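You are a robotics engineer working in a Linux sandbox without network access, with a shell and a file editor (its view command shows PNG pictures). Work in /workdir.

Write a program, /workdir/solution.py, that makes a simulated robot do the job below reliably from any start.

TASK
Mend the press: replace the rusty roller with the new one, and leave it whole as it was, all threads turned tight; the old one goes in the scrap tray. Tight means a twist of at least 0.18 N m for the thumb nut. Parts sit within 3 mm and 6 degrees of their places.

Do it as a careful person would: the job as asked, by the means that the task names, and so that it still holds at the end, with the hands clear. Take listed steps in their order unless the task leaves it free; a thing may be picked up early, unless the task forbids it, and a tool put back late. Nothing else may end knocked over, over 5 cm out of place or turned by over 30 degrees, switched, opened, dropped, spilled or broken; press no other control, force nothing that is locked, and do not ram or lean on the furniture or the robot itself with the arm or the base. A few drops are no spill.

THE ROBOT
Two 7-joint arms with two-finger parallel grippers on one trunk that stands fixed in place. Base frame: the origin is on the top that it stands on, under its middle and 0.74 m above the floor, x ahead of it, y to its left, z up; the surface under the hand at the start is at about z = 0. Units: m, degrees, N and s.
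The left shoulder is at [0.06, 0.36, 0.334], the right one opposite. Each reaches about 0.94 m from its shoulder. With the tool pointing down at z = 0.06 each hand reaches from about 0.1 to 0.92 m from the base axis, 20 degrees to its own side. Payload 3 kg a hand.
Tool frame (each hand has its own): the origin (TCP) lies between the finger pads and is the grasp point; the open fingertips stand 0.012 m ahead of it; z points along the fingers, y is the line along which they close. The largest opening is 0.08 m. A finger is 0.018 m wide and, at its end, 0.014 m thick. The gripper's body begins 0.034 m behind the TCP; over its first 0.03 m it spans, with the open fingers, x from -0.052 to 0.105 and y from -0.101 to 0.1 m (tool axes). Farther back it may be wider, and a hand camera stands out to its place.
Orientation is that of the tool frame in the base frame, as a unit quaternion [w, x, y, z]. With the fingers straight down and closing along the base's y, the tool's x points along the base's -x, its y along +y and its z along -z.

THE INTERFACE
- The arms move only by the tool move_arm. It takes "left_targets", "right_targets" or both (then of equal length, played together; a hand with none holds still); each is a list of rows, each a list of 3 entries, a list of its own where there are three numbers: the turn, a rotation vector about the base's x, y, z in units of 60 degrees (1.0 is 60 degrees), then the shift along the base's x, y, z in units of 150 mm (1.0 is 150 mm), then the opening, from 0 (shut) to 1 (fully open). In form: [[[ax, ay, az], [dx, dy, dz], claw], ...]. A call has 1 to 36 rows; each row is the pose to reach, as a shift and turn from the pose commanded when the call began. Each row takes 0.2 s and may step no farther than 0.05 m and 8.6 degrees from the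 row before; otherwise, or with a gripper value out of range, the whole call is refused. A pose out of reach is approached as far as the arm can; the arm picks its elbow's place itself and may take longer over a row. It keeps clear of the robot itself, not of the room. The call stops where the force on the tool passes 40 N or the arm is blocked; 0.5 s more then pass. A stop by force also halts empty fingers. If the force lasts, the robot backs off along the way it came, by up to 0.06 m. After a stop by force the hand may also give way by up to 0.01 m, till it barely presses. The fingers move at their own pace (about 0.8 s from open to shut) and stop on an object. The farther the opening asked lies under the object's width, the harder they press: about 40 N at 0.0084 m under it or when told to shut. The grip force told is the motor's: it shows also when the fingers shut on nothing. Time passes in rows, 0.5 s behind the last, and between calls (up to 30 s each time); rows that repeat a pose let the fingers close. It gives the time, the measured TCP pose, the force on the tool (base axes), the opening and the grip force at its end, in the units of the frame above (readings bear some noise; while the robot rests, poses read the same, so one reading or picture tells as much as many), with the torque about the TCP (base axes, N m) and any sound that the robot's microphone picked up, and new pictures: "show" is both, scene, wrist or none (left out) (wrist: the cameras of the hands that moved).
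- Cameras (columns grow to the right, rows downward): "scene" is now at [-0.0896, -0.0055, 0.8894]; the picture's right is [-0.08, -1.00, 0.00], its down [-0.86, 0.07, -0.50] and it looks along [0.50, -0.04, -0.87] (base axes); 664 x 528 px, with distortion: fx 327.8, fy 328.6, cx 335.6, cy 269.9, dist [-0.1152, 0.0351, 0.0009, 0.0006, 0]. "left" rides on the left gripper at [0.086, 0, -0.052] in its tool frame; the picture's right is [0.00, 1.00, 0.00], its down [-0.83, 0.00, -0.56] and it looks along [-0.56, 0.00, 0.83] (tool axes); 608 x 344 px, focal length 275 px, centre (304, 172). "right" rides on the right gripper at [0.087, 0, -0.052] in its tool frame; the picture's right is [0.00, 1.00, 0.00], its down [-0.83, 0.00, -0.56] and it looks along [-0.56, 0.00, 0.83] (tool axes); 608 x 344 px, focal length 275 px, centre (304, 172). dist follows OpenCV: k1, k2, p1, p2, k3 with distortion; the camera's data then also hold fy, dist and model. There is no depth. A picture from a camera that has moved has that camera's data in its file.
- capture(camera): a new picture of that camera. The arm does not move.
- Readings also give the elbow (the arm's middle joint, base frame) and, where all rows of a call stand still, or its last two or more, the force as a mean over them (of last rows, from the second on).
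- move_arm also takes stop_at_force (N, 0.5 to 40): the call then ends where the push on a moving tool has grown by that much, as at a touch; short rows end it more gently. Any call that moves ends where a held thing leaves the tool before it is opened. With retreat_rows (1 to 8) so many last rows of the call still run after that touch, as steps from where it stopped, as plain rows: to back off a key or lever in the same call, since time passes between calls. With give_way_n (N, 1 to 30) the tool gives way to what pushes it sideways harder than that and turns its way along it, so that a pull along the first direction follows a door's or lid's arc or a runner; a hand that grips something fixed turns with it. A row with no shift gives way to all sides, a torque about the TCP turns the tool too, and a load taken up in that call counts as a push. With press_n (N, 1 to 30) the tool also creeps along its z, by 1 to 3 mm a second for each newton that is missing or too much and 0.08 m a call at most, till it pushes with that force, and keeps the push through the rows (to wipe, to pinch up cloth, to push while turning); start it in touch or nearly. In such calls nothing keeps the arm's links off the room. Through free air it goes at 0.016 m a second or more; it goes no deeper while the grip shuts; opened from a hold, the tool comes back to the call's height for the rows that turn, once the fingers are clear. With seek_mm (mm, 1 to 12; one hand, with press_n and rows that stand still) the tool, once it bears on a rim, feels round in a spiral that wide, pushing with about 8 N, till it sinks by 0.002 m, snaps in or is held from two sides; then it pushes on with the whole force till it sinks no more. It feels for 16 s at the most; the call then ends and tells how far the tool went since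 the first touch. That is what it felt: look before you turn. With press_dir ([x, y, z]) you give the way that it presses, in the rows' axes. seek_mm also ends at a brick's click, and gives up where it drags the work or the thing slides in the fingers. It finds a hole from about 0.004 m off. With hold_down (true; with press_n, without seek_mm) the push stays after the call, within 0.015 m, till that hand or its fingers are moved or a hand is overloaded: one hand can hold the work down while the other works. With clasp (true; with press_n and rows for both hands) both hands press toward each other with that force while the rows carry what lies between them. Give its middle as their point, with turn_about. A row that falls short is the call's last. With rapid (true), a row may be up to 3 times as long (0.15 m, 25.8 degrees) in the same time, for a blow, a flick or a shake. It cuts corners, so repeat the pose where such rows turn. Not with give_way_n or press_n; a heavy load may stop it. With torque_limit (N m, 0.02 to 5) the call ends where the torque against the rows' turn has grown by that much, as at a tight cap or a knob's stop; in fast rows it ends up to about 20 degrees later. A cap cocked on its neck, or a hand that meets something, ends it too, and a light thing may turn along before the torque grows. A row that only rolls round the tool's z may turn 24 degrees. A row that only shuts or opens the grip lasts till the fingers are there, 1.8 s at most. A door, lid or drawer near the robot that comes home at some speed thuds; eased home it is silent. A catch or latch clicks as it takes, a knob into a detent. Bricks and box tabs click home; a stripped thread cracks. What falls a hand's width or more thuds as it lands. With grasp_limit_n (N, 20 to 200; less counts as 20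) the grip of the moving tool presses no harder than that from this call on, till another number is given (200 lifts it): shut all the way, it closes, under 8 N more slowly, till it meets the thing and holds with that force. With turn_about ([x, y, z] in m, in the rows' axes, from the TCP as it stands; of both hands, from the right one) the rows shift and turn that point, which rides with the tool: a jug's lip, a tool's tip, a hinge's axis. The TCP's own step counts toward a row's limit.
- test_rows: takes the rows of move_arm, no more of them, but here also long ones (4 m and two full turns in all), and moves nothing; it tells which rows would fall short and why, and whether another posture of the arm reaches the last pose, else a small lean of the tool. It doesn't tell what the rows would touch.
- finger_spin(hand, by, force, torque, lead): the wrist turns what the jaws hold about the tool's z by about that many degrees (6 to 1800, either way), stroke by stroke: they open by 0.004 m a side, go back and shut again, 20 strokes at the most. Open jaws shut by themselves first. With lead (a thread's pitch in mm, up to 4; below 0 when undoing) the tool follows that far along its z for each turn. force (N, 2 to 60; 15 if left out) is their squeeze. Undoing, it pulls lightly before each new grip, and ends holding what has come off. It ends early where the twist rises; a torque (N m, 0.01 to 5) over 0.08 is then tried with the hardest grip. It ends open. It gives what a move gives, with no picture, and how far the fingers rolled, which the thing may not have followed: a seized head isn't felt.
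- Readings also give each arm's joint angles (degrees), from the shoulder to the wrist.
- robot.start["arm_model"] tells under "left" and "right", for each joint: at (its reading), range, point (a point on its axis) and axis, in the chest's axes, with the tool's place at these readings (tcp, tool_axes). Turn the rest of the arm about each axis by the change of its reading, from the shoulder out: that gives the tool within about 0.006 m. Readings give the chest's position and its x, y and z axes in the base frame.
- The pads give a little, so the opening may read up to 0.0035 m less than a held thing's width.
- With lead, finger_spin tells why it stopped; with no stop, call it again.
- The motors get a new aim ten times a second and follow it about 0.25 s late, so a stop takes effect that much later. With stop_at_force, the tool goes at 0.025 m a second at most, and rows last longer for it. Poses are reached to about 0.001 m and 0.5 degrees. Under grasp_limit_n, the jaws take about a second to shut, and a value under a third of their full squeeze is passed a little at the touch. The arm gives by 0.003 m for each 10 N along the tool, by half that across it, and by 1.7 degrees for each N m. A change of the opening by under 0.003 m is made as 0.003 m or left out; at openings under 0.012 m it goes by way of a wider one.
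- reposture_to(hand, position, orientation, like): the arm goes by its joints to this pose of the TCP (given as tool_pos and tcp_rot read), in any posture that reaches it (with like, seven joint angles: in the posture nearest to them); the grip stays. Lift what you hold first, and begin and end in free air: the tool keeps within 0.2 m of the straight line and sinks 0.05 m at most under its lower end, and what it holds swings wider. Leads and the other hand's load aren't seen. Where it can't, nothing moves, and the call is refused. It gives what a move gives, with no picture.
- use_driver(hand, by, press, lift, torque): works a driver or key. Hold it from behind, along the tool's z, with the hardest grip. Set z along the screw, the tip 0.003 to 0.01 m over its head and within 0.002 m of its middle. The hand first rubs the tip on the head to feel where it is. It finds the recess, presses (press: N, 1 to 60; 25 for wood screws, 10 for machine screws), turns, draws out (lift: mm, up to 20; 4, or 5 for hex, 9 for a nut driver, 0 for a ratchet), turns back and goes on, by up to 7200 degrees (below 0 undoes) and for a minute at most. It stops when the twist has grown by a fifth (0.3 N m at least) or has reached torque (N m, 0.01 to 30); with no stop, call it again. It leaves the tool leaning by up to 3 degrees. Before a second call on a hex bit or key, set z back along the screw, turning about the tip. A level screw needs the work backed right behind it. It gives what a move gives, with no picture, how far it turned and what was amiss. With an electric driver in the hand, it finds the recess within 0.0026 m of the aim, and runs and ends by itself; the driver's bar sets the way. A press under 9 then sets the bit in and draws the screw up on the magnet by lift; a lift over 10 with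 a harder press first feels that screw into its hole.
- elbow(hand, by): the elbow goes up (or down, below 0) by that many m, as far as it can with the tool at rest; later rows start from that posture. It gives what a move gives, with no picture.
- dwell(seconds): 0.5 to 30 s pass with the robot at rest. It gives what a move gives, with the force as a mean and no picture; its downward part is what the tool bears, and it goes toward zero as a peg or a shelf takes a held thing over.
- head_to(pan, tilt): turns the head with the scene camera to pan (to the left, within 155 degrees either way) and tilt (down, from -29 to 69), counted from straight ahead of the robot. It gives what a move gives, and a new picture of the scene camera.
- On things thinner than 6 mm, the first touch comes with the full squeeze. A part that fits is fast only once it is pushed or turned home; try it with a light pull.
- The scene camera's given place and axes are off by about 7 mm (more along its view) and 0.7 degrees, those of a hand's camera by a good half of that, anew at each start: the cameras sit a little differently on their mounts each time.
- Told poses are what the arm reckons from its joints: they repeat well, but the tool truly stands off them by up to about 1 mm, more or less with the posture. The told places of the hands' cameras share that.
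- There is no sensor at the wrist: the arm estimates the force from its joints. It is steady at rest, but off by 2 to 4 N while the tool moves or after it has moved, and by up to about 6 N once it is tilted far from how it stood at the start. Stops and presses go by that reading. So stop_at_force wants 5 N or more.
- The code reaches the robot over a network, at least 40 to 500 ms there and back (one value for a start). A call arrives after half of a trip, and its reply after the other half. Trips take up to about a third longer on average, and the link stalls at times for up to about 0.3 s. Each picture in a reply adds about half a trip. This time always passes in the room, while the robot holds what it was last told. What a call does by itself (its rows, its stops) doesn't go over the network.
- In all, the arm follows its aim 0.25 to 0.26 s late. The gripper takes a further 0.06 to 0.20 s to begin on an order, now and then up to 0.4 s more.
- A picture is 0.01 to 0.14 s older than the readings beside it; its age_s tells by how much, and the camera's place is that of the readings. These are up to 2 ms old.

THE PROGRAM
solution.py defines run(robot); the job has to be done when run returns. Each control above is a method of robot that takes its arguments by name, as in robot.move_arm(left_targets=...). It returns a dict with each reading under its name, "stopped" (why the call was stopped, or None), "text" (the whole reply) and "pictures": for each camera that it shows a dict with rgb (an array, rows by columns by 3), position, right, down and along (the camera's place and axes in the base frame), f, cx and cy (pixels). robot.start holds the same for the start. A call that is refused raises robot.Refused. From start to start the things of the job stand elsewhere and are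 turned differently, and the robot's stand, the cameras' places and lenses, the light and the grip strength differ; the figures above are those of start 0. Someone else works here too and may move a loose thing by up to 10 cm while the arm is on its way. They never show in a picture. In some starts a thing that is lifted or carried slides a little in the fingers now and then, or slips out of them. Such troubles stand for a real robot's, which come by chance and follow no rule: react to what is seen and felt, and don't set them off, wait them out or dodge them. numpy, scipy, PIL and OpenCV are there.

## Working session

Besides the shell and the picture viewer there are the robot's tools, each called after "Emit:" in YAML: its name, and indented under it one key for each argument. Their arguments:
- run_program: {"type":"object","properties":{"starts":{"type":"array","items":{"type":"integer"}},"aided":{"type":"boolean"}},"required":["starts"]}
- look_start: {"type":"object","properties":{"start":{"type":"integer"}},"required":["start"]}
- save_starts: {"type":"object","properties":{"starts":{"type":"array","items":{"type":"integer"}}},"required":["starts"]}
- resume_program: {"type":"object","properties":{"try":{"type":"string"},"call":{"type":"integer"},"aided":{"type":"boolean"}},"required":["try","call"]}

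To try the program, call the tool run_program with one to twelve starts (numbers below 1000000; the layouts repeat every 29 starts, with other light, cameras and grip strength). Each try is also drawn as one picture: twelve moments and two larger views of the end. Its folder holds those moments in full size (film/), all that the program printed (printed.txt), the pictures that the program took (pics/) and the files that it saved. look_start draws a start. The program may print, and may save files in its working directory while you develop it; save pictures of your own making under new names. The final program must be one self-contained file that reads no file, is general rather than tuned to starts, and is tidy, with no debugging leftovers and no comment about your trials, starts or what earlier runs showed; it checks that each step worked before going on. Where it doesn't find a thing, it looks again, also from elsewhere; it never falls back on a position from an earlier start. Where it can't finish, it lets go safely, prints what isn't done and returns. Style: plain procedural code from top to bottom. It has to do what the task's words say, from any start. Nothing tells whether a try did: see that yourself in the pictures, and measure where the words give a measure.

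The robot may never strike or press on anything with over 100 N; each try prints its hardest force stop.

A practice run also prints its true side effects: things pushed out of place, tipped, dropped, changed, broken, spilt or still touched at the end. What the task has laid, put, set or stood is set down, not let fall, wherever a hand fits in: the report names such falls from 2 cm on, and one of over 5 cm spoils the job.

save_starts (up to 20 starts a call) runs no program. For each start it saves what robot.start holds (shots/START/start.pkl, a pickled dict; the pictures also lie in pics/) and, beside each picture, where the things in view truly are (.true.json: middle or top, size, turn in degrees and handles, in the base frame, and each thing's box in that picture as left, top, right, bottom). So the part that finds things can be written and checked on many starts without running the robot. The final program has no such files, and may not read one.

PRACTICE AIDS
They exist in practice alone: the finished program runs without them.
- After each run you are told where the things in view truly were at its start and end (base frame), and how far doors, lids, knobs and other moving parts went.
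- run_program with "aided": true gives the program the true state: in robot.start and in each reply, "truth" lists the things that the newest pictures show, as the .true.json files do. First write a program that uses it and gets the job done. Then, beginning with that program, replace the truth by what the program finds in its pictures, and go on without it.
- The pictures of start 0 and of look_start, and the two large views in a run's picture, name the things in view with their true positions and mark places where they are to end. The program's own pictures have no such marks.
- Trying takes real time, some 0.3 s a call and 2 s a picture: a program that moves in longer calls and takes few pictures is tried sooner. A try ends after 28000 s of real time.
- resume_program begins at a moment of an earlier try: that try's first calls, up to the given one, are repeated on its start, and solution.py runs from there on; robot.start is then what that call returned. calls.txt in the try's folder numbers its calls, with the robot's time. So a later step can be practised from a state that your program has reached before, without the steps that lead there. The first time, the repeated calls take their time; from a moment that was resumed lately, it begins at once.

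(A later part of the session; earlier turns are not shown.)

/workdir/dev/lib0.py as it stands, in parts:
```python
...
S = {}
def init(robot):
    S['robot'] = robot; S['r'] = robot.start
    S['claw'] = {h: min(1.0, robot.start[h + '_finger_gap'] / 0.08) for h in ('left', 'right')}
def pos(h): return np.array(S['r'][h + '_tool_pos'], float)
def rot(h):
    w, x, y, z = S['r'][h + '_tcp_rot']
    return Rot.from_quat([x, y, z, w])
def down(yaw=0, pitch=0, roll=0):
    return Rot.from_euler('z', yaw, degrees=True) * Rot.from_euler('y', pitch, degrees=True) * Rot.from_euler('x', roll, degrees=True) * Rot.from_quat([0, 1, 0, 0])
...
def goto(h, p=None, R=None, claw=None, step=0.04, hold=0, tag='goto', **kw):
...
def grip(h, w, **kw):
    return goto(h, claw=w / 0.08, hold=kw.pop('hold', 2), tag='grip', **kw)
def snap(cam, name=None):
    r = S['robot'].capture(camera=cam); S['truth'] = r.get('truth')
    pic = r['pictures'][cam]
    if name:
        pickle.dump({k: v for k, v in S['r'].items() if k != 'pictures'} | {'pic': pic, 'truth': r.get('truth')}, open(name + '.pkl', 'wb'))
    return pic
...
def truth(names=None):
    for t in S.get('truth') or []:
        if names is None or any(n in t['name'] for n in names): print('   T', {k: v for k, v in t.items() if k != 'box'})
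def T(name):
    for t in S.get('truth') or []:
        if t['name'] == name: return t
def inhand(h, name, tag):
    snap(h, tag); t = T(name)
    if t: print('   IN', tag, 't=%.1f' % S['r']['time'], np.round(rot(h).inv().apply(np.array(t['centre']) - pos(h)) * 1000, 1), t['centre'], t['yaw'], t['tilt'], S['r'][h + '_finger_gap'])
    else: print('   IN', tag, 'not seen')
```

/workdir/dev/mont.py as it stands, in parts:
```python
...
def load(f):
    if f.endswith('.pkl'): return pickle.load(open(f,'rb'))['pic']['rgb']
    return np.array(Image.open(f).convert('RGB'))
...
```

View /workdir/v/m.png

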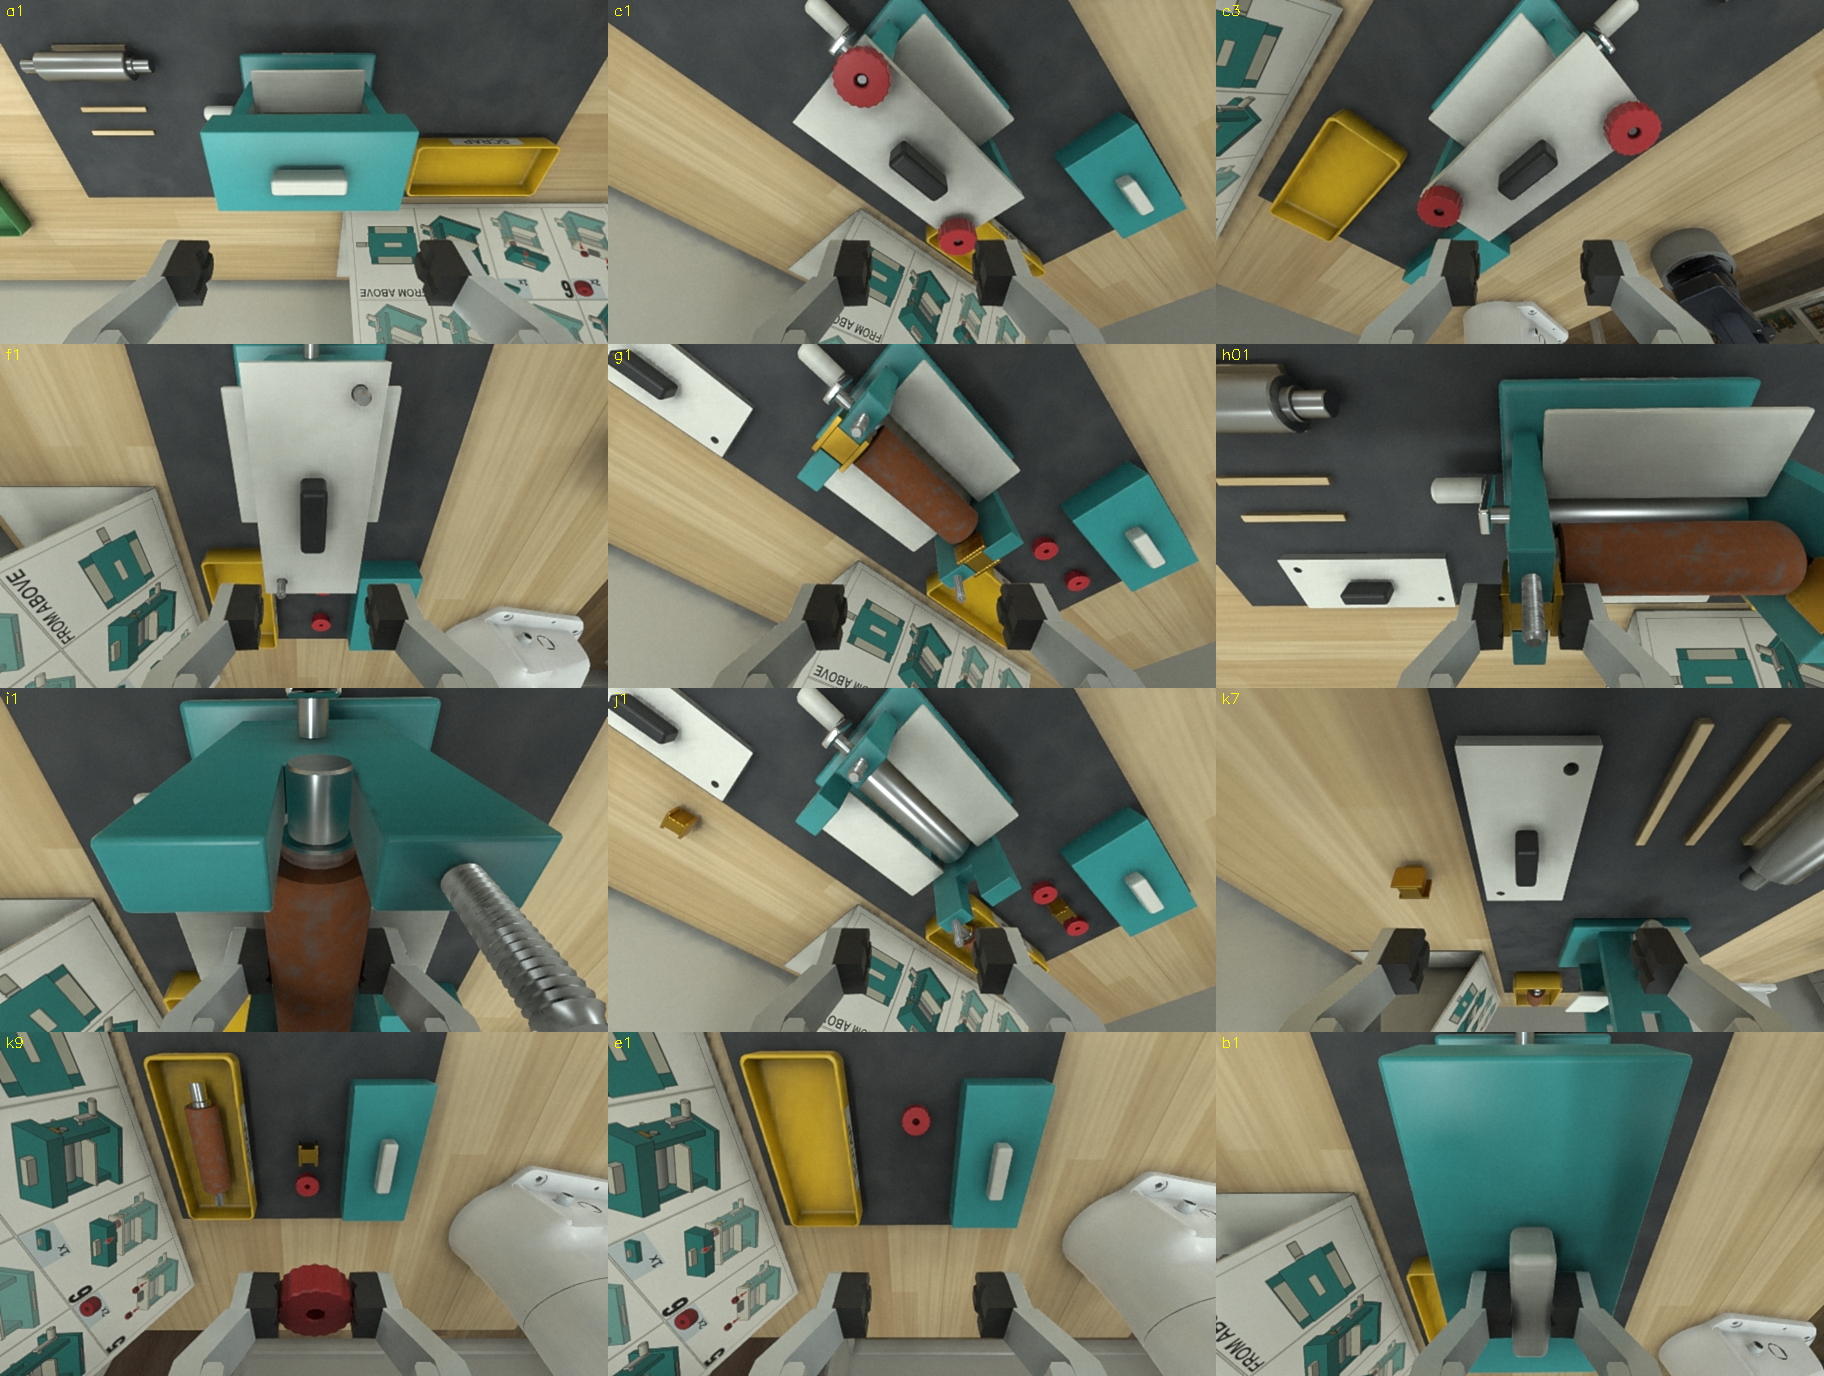

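```bash
cd /workdir; cat > dev/e9.py <<'EOF'
import sys
_log = open('log.txt', 'w')
_p = print
def print(*a): _p(*a, file=_log, flush=True)
def rep(tag, h):
    r = S['r']
    e = (rot(h) * down().inv()).as_euler('ZYX', degrees=True)
    print(f"{tag:10s} t={r['time']:.1f} p={np.round(pos(h)*1000,1).tolist()} ypr={np.round(e,1).tolist()} F={r[h+'_wrist_force']} gap={r[h+'_finger_gap']} {(r['stopped'] or '')[:150]}")
    extra = [l for l in r['text'].split('\n') if not l.startswith(('time', 'left', 'right', 'chest', 'head', 'stopped','joints'))]
    if extra: print('      ', extra)
def settle(h, p, R, n=3):
    for i in range(n):
        if np.linalg.norm(pos(h) - p) < 0.00025: break
        goto(h, p, R, hold=1, tag='settle')
def pick(h, name, dz, yaw, w):
    snap('scene'); t = T(name)
    c = np.array(t['centre']); print(name, t['centre'], t['yaw'], t['tilt'])
    goto(h, [pos(h)[0], pos(h)[1], 0.24])
    goto(h, [c[0], c[1], 0.24], down(yaw), claw=w / 0.08)
    goto(h, c + [0, 0, dz + 0.03], down(yaw), hold=1)
    goto(h, c + [0, 0, dz], down(yaw), hold=1); settle(h, c + [0, 0, dz], down(yaw))
    grip(h, 0)
    goto(h, [c[0], c[1], 0.22], step=0.02)
def tryin(h, name, xy, yaw, z0, z1, offs):
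    for o in offs:
        p = np.array([xy[0] + o[0] / 1000, xy[1] + o[1] / 1000, z0])
        print('--- offset', o)
        goto(h, p, down(yaw), hold=1); settle(h, p, down(yaw))
        inhand(h, name, None)
        goto(h, [p[0], p[1], z1], down(yaw), step=0.003, stop_at_force=6, tag='DOWN')
        inhand(h, name, None)
        if o is not offs[-1]: goto(h, [pos(h)[0], pos(h)[1], z0], step=0.01)
def run(robot):
    init(robot); h = 'right'; C = np.array([0.35547, -0.00086])
    pick(h, 'new roller', 0.003, 90, 0.05)
    goto(h, [C[0], C[1], 0.22], down(90))
    tryin(h, 'new roller', C, 90, 0.155, 0.098, [(1.5, 0), (3, 0), (0, 1.5), (0, 3), (0, -1.5), (0, 0)])
    grip(h, 0.044); goto(h, pos(h) + [0, 0, 0.1]); snap('scene'); truth()
EOF
cat dev/lib0.py dev/e9.py > solution.py; python3 - <<'EOF'
import pickle
d=pickle.load(open('/workdir/runs/009_start0/k7.pkl','rb'))
for t in d['truth']: print({k:v for k,v in t.items() if k!='box'})
print(d['text'])
EOF
```

```text
{'name': 'new roller', 'centre': [0.305, -0.24, 0.025], 'size': [0.138, 0.032, 0.032], 'yaw': -90.0, 'tilt': 11, 'foot_top_z': [0.006, 0.044]}
{'name': 'bearing block', 'centre': [0.334, 0.238, 0.02], 'size': [0.021, 0.024, 0.022], 'yaw': 0.0, 'tilt': 0, 'foot_top_z': [0.009, 0.031]}
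{'name': 'bearing block', 'centre': [0.554, -0.15, 0.011], 'size': [0.021, 0.024, 0.022], 'yaw': -90.0, 'tilt': 0, 'foot_top_z': [0.0, 0.022]}
{'name': 'top plate', 'centre': [0.465, -0.2, 0.022], 'size': [0.144, 0.064, 0.026], 'yaw': -90.0, 'tilt': 0, 'foot_top_z': [0.009, 0.035]}
{'name': 'top cover', 'centre': [0.254, 0.241, 0.034], 'size': [0.155, 0.075, 0.05], 'yaw': -90.0, 'tilt': 0, 'foot_top_z': [0.009, 0.059]}
{'name': 'thumb nut', 'centre': [0.334, 0.28, 0.017], 'size': [0.027, 0.027, 0.016], 'yaw': 88.0, 'tilt': 0, 'foot_top_z': [0.009, 0.025]}
{'name': 'thumb nut', 'centre': [0.334, 0.199, 0.017], 'size': [0.027, 0.027, 0.016], 'yaw': -90.0, 'tilt': 0, 'foot_top_z': [0.009, 0.025]}
{'name': 'rusty roller', 'centre': [0.44, 0.231, 0.029], 'size': [0.138, 0.032, 0.032], 'yaw': -90.0, 'tilt': 11, 'foot_top_z': [0.01, 0.048]}
{'name': 'press scrap', 'top': [0.44, 0.23, 0.013], 'size': [0.174, 0.074], 'yaw': -90.0}
{'name': 'press crank', 'centre': [0.355, -0.012, 0.062], 'moves': 'turns', 'axis': [0.0, -1.0, 0.0], 'pivot': [0.355, 0.0, 0.065], 'now': 0.0, 'shut_open': [0.0, 360.0]}
{'name': 'die press frame', 'centre': [0.355, 0.0, 0.081], 'size': [0.15, 0.12, 0.144], 'yaw': -90.0, 'tilt': 0, 'foot_top_z': [0.009, 0.153]}
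{'name': 'project board', 'centre': [0.355, 0.0, 0.008], 'size': [0.68, 0.3, 0.015], 'yaw': -90.0, 'tilt': 0, 'foot_top_z': [0.0, 0.015]}
{'name': 'woodblock', 'centre': [0.325, -0.5, 0.012], 'size': [0.07, 0.042, 0.024], 'yaw': -85.0, 'tilt': 0, 'foot_top_z': [0.0, 0.024]}
{'name': 'tray', 'centre': [0.48, -0.55, 0.013], 'size': [0.17, 0.19, 0.025], 'yaw': -90.0, 'tilt': 0, 'foot_top_z': [0.0, 0.025]}
{'name': 'dabber', 'centre': [0.245, -0.555, 0.034], 'size': [0.04, 0.04, 0.068], 'yaw': 90.0, 'tilt': 0, 'foot_top_z': [0.0, 0.068]}
{'name': 'paint', 'centre': [0.32, -0.605, 0.025], 'size': [0.044, 0.044, 0.05], 'yaw': -90.0, 'tilt': 0, 'foot_top_z': [0.0, 0.05]}
time: 579.1
left_tool_pos: [0.3496, 0.5491, 0.3999]
left_tcp_rot: [0.0, 0.0, 1.0, 0.0]
left_wrist_force: [0.7, -1.0, 0.2]
left_wrist_torque: [0.13, 0.08, 0.08]
left_finger_gap: 0.0801
left_finger_force: 0.1
left_joint angles: [-6.1, -42.2, -21.6, 144.1, -14.7, 76.4, -18.9]
left_elbow: [-0.0978, 0.3738, 0.6201]
right_tool_pos: [0.4648, -0.2394, 0.1002]
right_tcp_rot: [-0.123, 0.697, -0.695, -0.124]
right_wrist_force: [-0.4, 0.0, -0.6]
right_wrist_torque: [0.07, 0.13, -0.11]
right_finger_gap: 0.0801
right_finger_force: 0.1
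right_joint angles: [-30.7, 10.3, 44.8, 152.1, 38.7, 20.0, -113.3]
right_elbow: [0.188, -0.368, 0.6342]
right joints allow a turn about the tool's z of: [240.0, -170.0]
chest position: [0.0, -0.0, 0.3342]
chest axes: [[1.0, -0.0001, 0.0], [0.0001, 1.0, 0.0], [0.0, 0.0, 1.0]]
head pan, tilt: [-4.5, 60.1]
```

Emit:
resume_program:
  try: "runs/008_start0"
  call: 146
  aided: true

```text
start 0: the program ran to its end; ended at 620 s after 54 calls; force stops 0; side effects: none; picture: runs/011_start0/film.png
truly, at the start (base frame, m): new roller middle [0.305, -0.24, 0.025], turned -90.0 degrees; top cover middle [0.355, 0.0, 0.156], turned -90.0 degrees; press scrap top [0.44, 0.23, 0.013], turned -90.0 degrees; leaflet middle [0.618, 0.27, 0.133], turned -90.0 degrees; scrap tray middle [0.44, 0.23, 0.023], turned -90.0 degrees
truly, at the end (base frame, m): new roller middle [0.355, 0.0, 0.102], turned -90.0 degrees; bearing block middle [0.334, 0.238, 0.02], turned 0.0 degrees; bearing block middle [0.554, -0.15, 0.011], turned -90.0 degrees; top plate middle [0.465, -0.2, 0.022], turned -90.0 degrees; top cover middle [0.254, 0.241, 0.034], turned -90.0 degrees; thumb nut middle [0.334, 0.28, 0.017], turned 88.0 degrees; thumb nut middle [0.334, 0.199, 0.017], turned -90.0 degrees; rusty roller middle [0.44, 0.231, 0.029], turned -90.0 degrees; press scrap top [0.44, 0.23, 0.013], turned -90.0 degrees; press crank middle [0.355, -0.012, 0.062], turned to 0.0 degrees (shut 0.0, open 360.0); die press frame middle [0.355, 0.0, 0.081], turned -90.0 degrees; project board middle [0.355, 0.0, 0.008], turned -90.0 degrees; scrap tray middle [0.44, 0.23, 0.023], turned -90.0 degrees; leaflet middle [0.618, 0.27, 0.133], turned -90.0 degrees
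truly, parts that move: press crank turns from 0 (shut) to 360 (open) degrees: 0 at the start, 0 to 0 on the way, 0 at the end
```

```bash
cd /workdir; cut -c1-170 runs/011_start0/log.txt
```

```text
new roller [0.305, -0.24, 0.025] -90.0 11
goto       t=562.6 p=[354.6, 0.2, 239.8] ypr=[89.8, -0.2, 0.1] F=[0.5, -0.7, -0.9] gap=0.04 
goto       t=564.7 p=[304.9, -240.0, 239.7] ypr=[89.9, -0.2, -0.1] F=[1.0, -0.3, 0.0] gap=0.0501 
goto       t=566.8 p=[305.4, -239.6, 58.7] ypr=[90.2, 0.4, 0.1] F=[0.8, -1.2, 1.1] gap=0.0501 
goto       t=567.8 p=[304.9, -240.1, 27.8] ypr=[90.2, -0.2, 0.1] F=[-0.3, -0.5, -0.6] gap=0.0501 
grip       t=569.4 p=[305.2, -240.2, 27.6] ypr=[90.2, -0.2, 0.1] F=[-0.4, -1.0, -0.3] gap=0.0311 
goto       t=572.0 p=[304.7, -240.0, 220.7] ypr=[90.0, -0.1, 0.1] F=[-0.1, -0.1, -4.1] gap=0.0311 
goto       t=574.0 p=[355.6, -1.0, 219.6] ypr=[90.2, -0.1, 0.1] F=[-0.4, -0.4, -4.2] gap=0.0311 
--- offset (1.5, 0)
goto       t=575.3 p=[356.8, -1.1, 154.9] ypr=[89.6, -0.0, -0.3] F=[-0.2, 0.1, -3.2] gap=0.0311 
settle     t=576.3 p=[357.0, -0.1, 155.3] ypr=[90.1, -0.0, 0.2] F=[-0.6, -0.7, -3.7] gap=0.0311 
settle     t=577.3 p=[357.9, -1.2, 155.0] ypr=[90.1, -0.0, 0.2] F=[0.0, -1.4, -4.2] gap=0.0311 
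settle     t=578.3 p=[356.6, -1.2, 154.1] ypr=[90.1, 0.0, -0.3] F=[0.6, -0.5, -1.9] gap=0.0311 
   IN None t=578.3 [-0.2 -0.4  3.1] [0.357, -0.001, 0.151] -90.0 12 0.0311
DOWN       t=580.9 p=[355.3, -0.6, 132.7] ypr=[90.2, 0.1, -0.2] F=[-3.7, -1.2, -3.4] gap=0.0311 stopped in row 9 (right hand): the force on the tool changed by as much as
   IN None t=580.9 [-0.6  0.3  2.7] [0.355, 0.0, 0.13] -90.0 11 0.0311
goto       t=582.3 p=[356.6, -1.3, 154.9] ypr=[90.0, 0.0, -0.3] F=[0.0, -1.2, -2.7] gap=0.0311 
--- offset (3, 0)
goto       t=583.3 p=[358.7, -0.3, 155.3] ypr=[90.0, 0.0, 0.2] F=[-0.1, -0.6, -2.8] gap=0.0311 
settle     t=584.3 p=[358.7, -1.3, 155.4] ypr=[90.0, 0.0, 0.2] F=[0.0, -0.8, -3.0] gap=0.0311 
settle     t=585.3 p=[358.5, -0.3, 154.3] ypr=[90.0, 0.0, 0.2] F=[0.0, -0.9, -3.0] gap=0.0311 
settle     t=586.3 p=[358.4, -1.3, 155.6] ypr=[90.2, 0.0, -0.3] F=[0.3, -0.1, -3.0] gap=0.0311 
   IN None t=586.3 [-0.3  0.4  2.6] [0.358, -0.001, 0.153] -90.0 12 0.0311
DOWN       t=588.5 p=[357.9, -0.9, 139.9] ypr=[90.2, 0.0, -0.3] F=[0.2, -1.2, -1.8] gap=0.0311 stopped in row 7 (right hand): the force on the tool changed by as much as 
   IN None t=588.5 [ 0.1 -0.1  2.9] [0.358, -0.001, 0.137] -90.0 12 0.0311
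goto       t=589.7 p=[357.8, -1.5, 155.4] ypr=[90.2, 0.0, -0.3] F=[1.2, -0.5, -3.1] gap=0.0311 
--- offset (0, 1.5)
goto       t=590.9 p=[356.3, 1.1, 155.5] ypr=[89.6, 0.0, 0.2] F=[1.4, -0.8, -3.3] gap=0.0311 
settle     t=591.9 p=[355.1, 0.9, 154.3] ypr=[90.1, -0.0, 0.2] F=[1.3, -0.4, -2.8] gap=0.0311 
settle     t=592.9 p=[355.0, -0.2, 154.5] ypr=[90.1, 0.0, -0.3] F=[0.2, -0.1, -2.6] gap=0.0311 
settle     t=593.9 p=[356.1, 0.9, 155.6] ypr=[90.2, -0.0, 0.3] F=[-0.3, -0.4, -3.9] gap=0.0311 
   IN None t=593.9 [-0.1  0.1  2.6] [0.356, 0.001, 0.153] -90.0 11 0.0311
DOWN       t=596.0 p=[355.4, 1.4, 140.9] ypr=[90.2, -0.0, 0.3] F=[0.7, -0.9, -2.2] gap=0.0311 stopped in row 7 (right hand): the force on the tool changed by as much as w
   IN None t=596.0 [-0.6  0.4  2.9] [0.355, 0.002, 0.138] -90.0 11 0.0311
goto       t=597.2 p=[355.6, 0.6, 155.0] ypr=[90.2, -0.0, 0.2] F=[0.0, -0.1, -4.0] gap=0.0311 
--- offset (0, 3)
goto       t=598.3 p=[355.8, 2.3, 155.2] ypr=[90.2, -0.0, 0.2] F=[0.8, 0.4, -3.0] gap=0.0311 
settle     t=599.3 p=[355.7, 2.3, 155.3] ypr=[89.6, -0.0, -0.3] F=[0.6, 0.3, -2.3] gap=0.0311 
settle     t=600.3 p=[354.9, 2.4, 154.4] ypr=[90.1, -0.0, 0.3] F=[1.0, 1.3, -2.9] gap=0.0311 
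settle     t=601.3 p=[355.8, 1.5, 155.8] ypr=[90.1, 0.0, -0.3] F=[0.4, -0.8, -3.7] gap=0.0311 
   IN None t=601.3 [-0.5 -0.2  2.8] [0.356, 0.002, 0.153] -90.0 12 0.0311
DOWN       t=603.4 p=[355.9, 1.6, 140.8] ypr=[90.1, 0.0, -0.3] F=[-0.1, -0.8, -2.3] gap=0.0311 stopped in row 7 (right hand): the force on the tool changed by as much as 
   IN None t=603.4 [-0.4 -0.1  2.8] [0.356, 0.002, 0.138] -90.0 12 0.0311
goto       t=604.6 p=[355.7, 2.1, 155.5] ypr=[90.1, 0.0, -0.2] F=[-1.0, 0.5, -3.7] gap=0.0311 
--- offset (0, -1.5)
goto       t=605.6 p=[355.3, -3.2, 154.4] ypr=[90.1, 0.0, -0.2] F=[0.7, -0.4, -3.2] gap=0.0311 
settle     t=606.6 p=[355.8, -2.3, 154.9] ypr=[89.6, 0.0, 0.3] F=[0.9, -0.5, -3.7] gap=0.0311 
settle     t=607.6 p=[355.6, -2.4, 154.9] ypr=[90.1, 0.1, -0.2] F=[0.6, -0.7, -4.2] gap=0.0311 
   IN None t=607.6 [-0.4  0.6  2.9] [0.355, -0.002, 0.152] -90.0 12 0.0311
DOWN       t=609.7 p=[355.1, -2.1, 140.7] ypr=[90.0, 0.1, -0.2] F=[-1.4, 0.1, -2.5] gap=0.0311 stopped in row 6 (right hand): the force on the tool changed by as much as 
   IN None t=609.7 [-0.1  0.1  2.7] [0.355, -0.002, 0.138] -90.0 12 0.0311
goto       t=610.9 p=[355.4, -2.3, 155.2] ypr=[90.1, 0.0, -0.2] F=[1.3, 0.7, -4.0] gap=0.0311 
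--- offset (0, 0)
goto       t=612.0 p=[355.7, -0.8, 155.0] ypr=[90.1, -0.0, 0.3] F=[1.4, -0.4, -3.3] gap=0.0311 
   IN None t=612.0 [-0.8 -0.3  3. ] [0.356, 0.0, 0.152] -90.0 11 0.0311
DOWN       t=616.7 p=[355.1, -0.8, 104.7] ypr=[90.1, 0.1, -0.1] F=[0.5, 0.6, -1.7] gap=0.0311 stopped in row 20 (right hand): the force on the tool changed by as much as 
   IN None t=616.7 [-0.8  0.1  2.7] [0.355, 0.0, 0.102] -90.0 12 0.0311
grip       t=618.3 p=[355.1, -0.8, 104.7] ypr=[90.1, 0.1, -0.1] F=[0.4, 0.5, 1.2] gap=0.0442 
goto       t=619.5 p=[355.5, -0.9, 204.6] ypr=[90.1, 0.0, -0.2] F=[-0.6, -1.4, 0.8] gap=0.0442 
   T {'name': 'new roller', 'centre': [0.355, 0.0, 0.102], 'size': [0.138, 0.032, 0.032], 'yaw': -90.0, 'tilt': 11, 'foot_top_z': [0.083, 0.121]}
   T {'name': 'bearing block', 'centre': [0.334, 0.238, 0.02], 'size': [0.021, 0.024, 0.022], 'yaw': 0.0, 'tilt': 0, 'foot_top_z': [0.009, 0.031]}
   T {'name': 'top plate', 'centre': [0.465, -0.2, 0.022], 'size': [0.144, 0.064, 0.026], 'yaw': -90.0, 'tilt': 0, 'foot_top_z': [0.009, 0.035]}
   T {'name': 'top cover', 'centre': [0.254, 0.241, 0.034], 'size': [0.155, 0.075, 0.05], 'yaw': -90.0, 'tilt': 0, 'foot_top_z': [0.009, 0.059]}
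   T {'name': 'thumb nut', 'centre': [0.334, 0.28, 0.017], 'size': [0.027, 0.027, 0.016], 'yaw': 88.0, 'tilt': 0, 'foot_top_z': [0.009, 0.025]}
   T {'name': 'thumb nut', 'centre': [0.334, 0.199, 0.017], 'size': [0.027, 0.027, 0.016], 'yaw': -90.0, 'tilt': 0, 'foot_top_z': [0.009, 0.025]}
   T {'name': 'rusty roller', 'centre': [0.44, 0.231, 0.029], 'size': [0.138, 0.032, 0.032], 'yaw': -90.0, 'tilt': 11, 'foot_top_z': [0.01, 0.048]}
   T {'name': 'press scrap', 'top': [0.44, 0.23, 0.013], 'size': [0.174, 0.074], 'yaw': -90.0}
   T {'name': 'press crank', 'centre': [0.355, -0.012, 0.062], 'moves': 'turns', 'axis': [0.0, -1.0, 0.0], 'pivot': [0.355, 0.0, 0.065], 'now': 0.0, 'shut_open': [0.0, 36
   T {'name': 'die press frame', 'centre': [0.355, 0.0, 0.081], 'size': [0.15, 0.12, 0.144], 'yaw': -90.0, 'tilt': 0, 'foot_top_z': [0.009, 0.153]}
   T {'name': 'project board', 'centre': [0.355, 0.0, 0.008], 'size': [0.68, 0.3, 0.015], 'yaw': -90.0, 'tilt': 0, 'foot_top_z': [0.0, 0.015]}
   T {'name': 'scrap tray', 'centre': [0.44, 0.23, 0.023], 'size': [0.18, 0.08, 0.028], 'yaw': -90.0, 'tilt': 0, 'foot_top_z': [0.009, 0.037]}
   T {'name': 'leaflet', 'centre': [0.618, 0.27, 0.133], 'size': [0.42, 0.193, 0.265], 'yaw': -90.0, 'tilt': 0, 'foot_top_z': [0.0, 0.265]}
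```

```bash
cd /workdir; cat > dev/x0.py <<'EOF'
_log = open('log.txt', 'w')
_p = print
def print(*a): _p(*a, file=_log, flush=True)
def rep(tag, h):
    r = S['r']
    e = (rot(h) * down().inv()).as_euler('ZYX', degrees=True)
    if tag == 'goto' and not r['stopped']: return
    print(f"{tag:6s} t={r['time']:.1f} p={np.round(pos(h)*1000,1).tolist()} ypr={np.round(e,1).tolist()} F={r[h+'_wrist_force']} gap={r[h+'_finger_gap']} {(r['stopped'] or '')[:400]}")
    extra = [l for l in r['text'].split('\n') if not l.startswith(('time', 'left', 'right', 'chest', 'head', 'stopped','joints'))]
    if extra: print('      ', extra)
def near(name, p):
    c = [t for t in S['truth'] if t['name'] == name]
    return min(c, key=lambda t: np.linalg.norm(np.array(t['centre']) - p)) if c else None
def show(h, name):
    snap(h); t = near(name, pos(h))
    if t: print('   IN', np.round(rot(h).inv().apply(np.array(t['centre']) - pos(h)) * 1000, 1), t['centre'], t['yaw'], t['tilt'])
def pick(h, c, yaw, w):
    c = np.array(c)
    goto(h, [pos(h)[0], pos(h)[1], 0.24])
    goto(h, [c[0], c[1], 0.24], down(yaw), claw=w / 0.08)
    goto(h, c + [0, 0, 0.03], down(yaw), hold=1)
    goto(h, c, down(yaw), hold=1)
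    grip(h, 0)
    goto(h, [c[0], c[1], 0.22], step=0.02)
def seekin(h, name, xy, yaw, z0, z1, offs, press=8, mm=4):
    goto(h, [xy[0], xy[1], 0.22], down(yaw))
    for o in offs:
        p = np.array([xy[0] + o[0] / 1000, xy[1] + o[1] / 1000, z0])
        print('--- offset', name, o)
        goto(h, p + [0, 0, 0.005], down(yaw), hold=1)
        goto(h, p, down(yaw), hold=1, tag='at')
        goto(h, [p[0], p[1], z1], down(yaw), step=0.003, stop_at_force=6, tag='DOWN')
        show(h, name)
        if pos(h)[2] > z1 + 0.009:
            goto(h, hold=2, press_n=press, seek_mm=mm, tag='SEEK')
            show(h, name)
        if o is not offs[-1]: goto(h, [pos(h)[0], pos(h)[1], z0], step=0.01, tag='up')
EOF
cat > dev/e10.py <<'EOF'
def run(robot):
    init(robot); h = 'right'; C = np.array([0.35547, -0.00086])
    pick(h, [0.3053, -0.2405, 0.028], 90, 0.05)
    seekin(h, 'new roller', C, 90, 0.150, 0.098, [(3, 0), (0, 2), (-2, -2), (2, 2.5)])
    grip(h, 0.044); goto(h, pos(h) + [0, 0, 0.1])
    pick(h, [0.5545, -0.1505, 0.0205], 0, 0.036)
    seekin(h, 'bearing block', C + [0, -0.06], 0, 0.158, 0.125, [(0, 0), (1, 0), (0, 1), (2, 0), (0, -2), (-2, 2)])
    grip(h, 0.036); goto(h, pos(h) + [0, 0, 0.1])
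    pick(h, [0.3343, 0.2375, 0.0295], 90, 0.036)
    seekin(h, 'bearing block', C + [0, 0.06], 0, 0.158, 0.125, [(1.5, -1.5), (0, 0)])
    grip(h, 0.036); goto(h, pos(h) + [0, 0, 0.1])
    pick(h, [0.4655, -0.201, 0.0305], 90, 0.04)
    seekin(h, 'top plate', C, 90, 0.181, 0.147, [(0, 0), (1, 0), (0, 2), (-2, 2), (0, 0)])
    grip(h, 0.04); goto(h, pos(h) + [0, 0, 0.1]); snap('scene'); truth(['block', 'plate', 'roller'])
EOF
cat dev/lib0.py dev/x0.py dev/e10.py > solution.py
```

```text
(no output)
```

Emit:
resume_program:
  try: "runs/008_start0"
  call: 146
  aided: true

```text
start 0: the program ran to its end; ended at 810 s after 149 calls; force stops 1, the hardest at 42 N; side effects: none; picture: runs/012_start0/film.png
truly, at the start (base frame, m): new roller middle [0.305, -0.24, 0.025], turned -90.0 degrees; top cover middle [0.355, 0.0, 0.156], turned -90.0 degrees; press scrap top [0.44, 0.23, 0.013], turned -90.0 degrees; leaflet middle [0.618, 0.27, 0.133], turned -90.0 degrees; scrap tray middle [0.44, 0.23, 0.023], turned -90.0 degrees
truly, at the end (base frame, m): bearing block middle [0.355, 0.06, 0.12], turned -90.0 degrees; top plate middle [0.354, -0.001, 0.145], turned -90.0 degrees; top cover middle [0.254, 0.241, 0.034], turned -90.0 degrees; thumb nut middle [0.334, 0.28, 0.017], turned 88.0 degrees; thumb nut middle [0.335, 0.199, 0.017], turned -90.0 degrees; rusty roller middle [0.44, 0.231, 0.029], turned -90.0 degrees; press scrap top [0.44, 0.23, 0.013], turned -90.0 degrees; press crank middle [0.355, -0.012, 0.062], turned to 0.0 degrees (shut 0.0, open 360.0); die press frame middle [0.355, 0.0, 0.081], turned -90.0 degrees; project board middle [0.355, 0.0, 0.008], turned -90.0 degrees; scrap tray middle [0.44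, 0.23, 0.023], turned -90.0 degrees; leaflet middle [0.618, 0.27, 0.133], turned -90.0 degrees
truly, parts that move: press crank turns from 0 (shut) to 360 (open) degrees: 0 at the start, 0 to 0 on the way, 0 at the end
```

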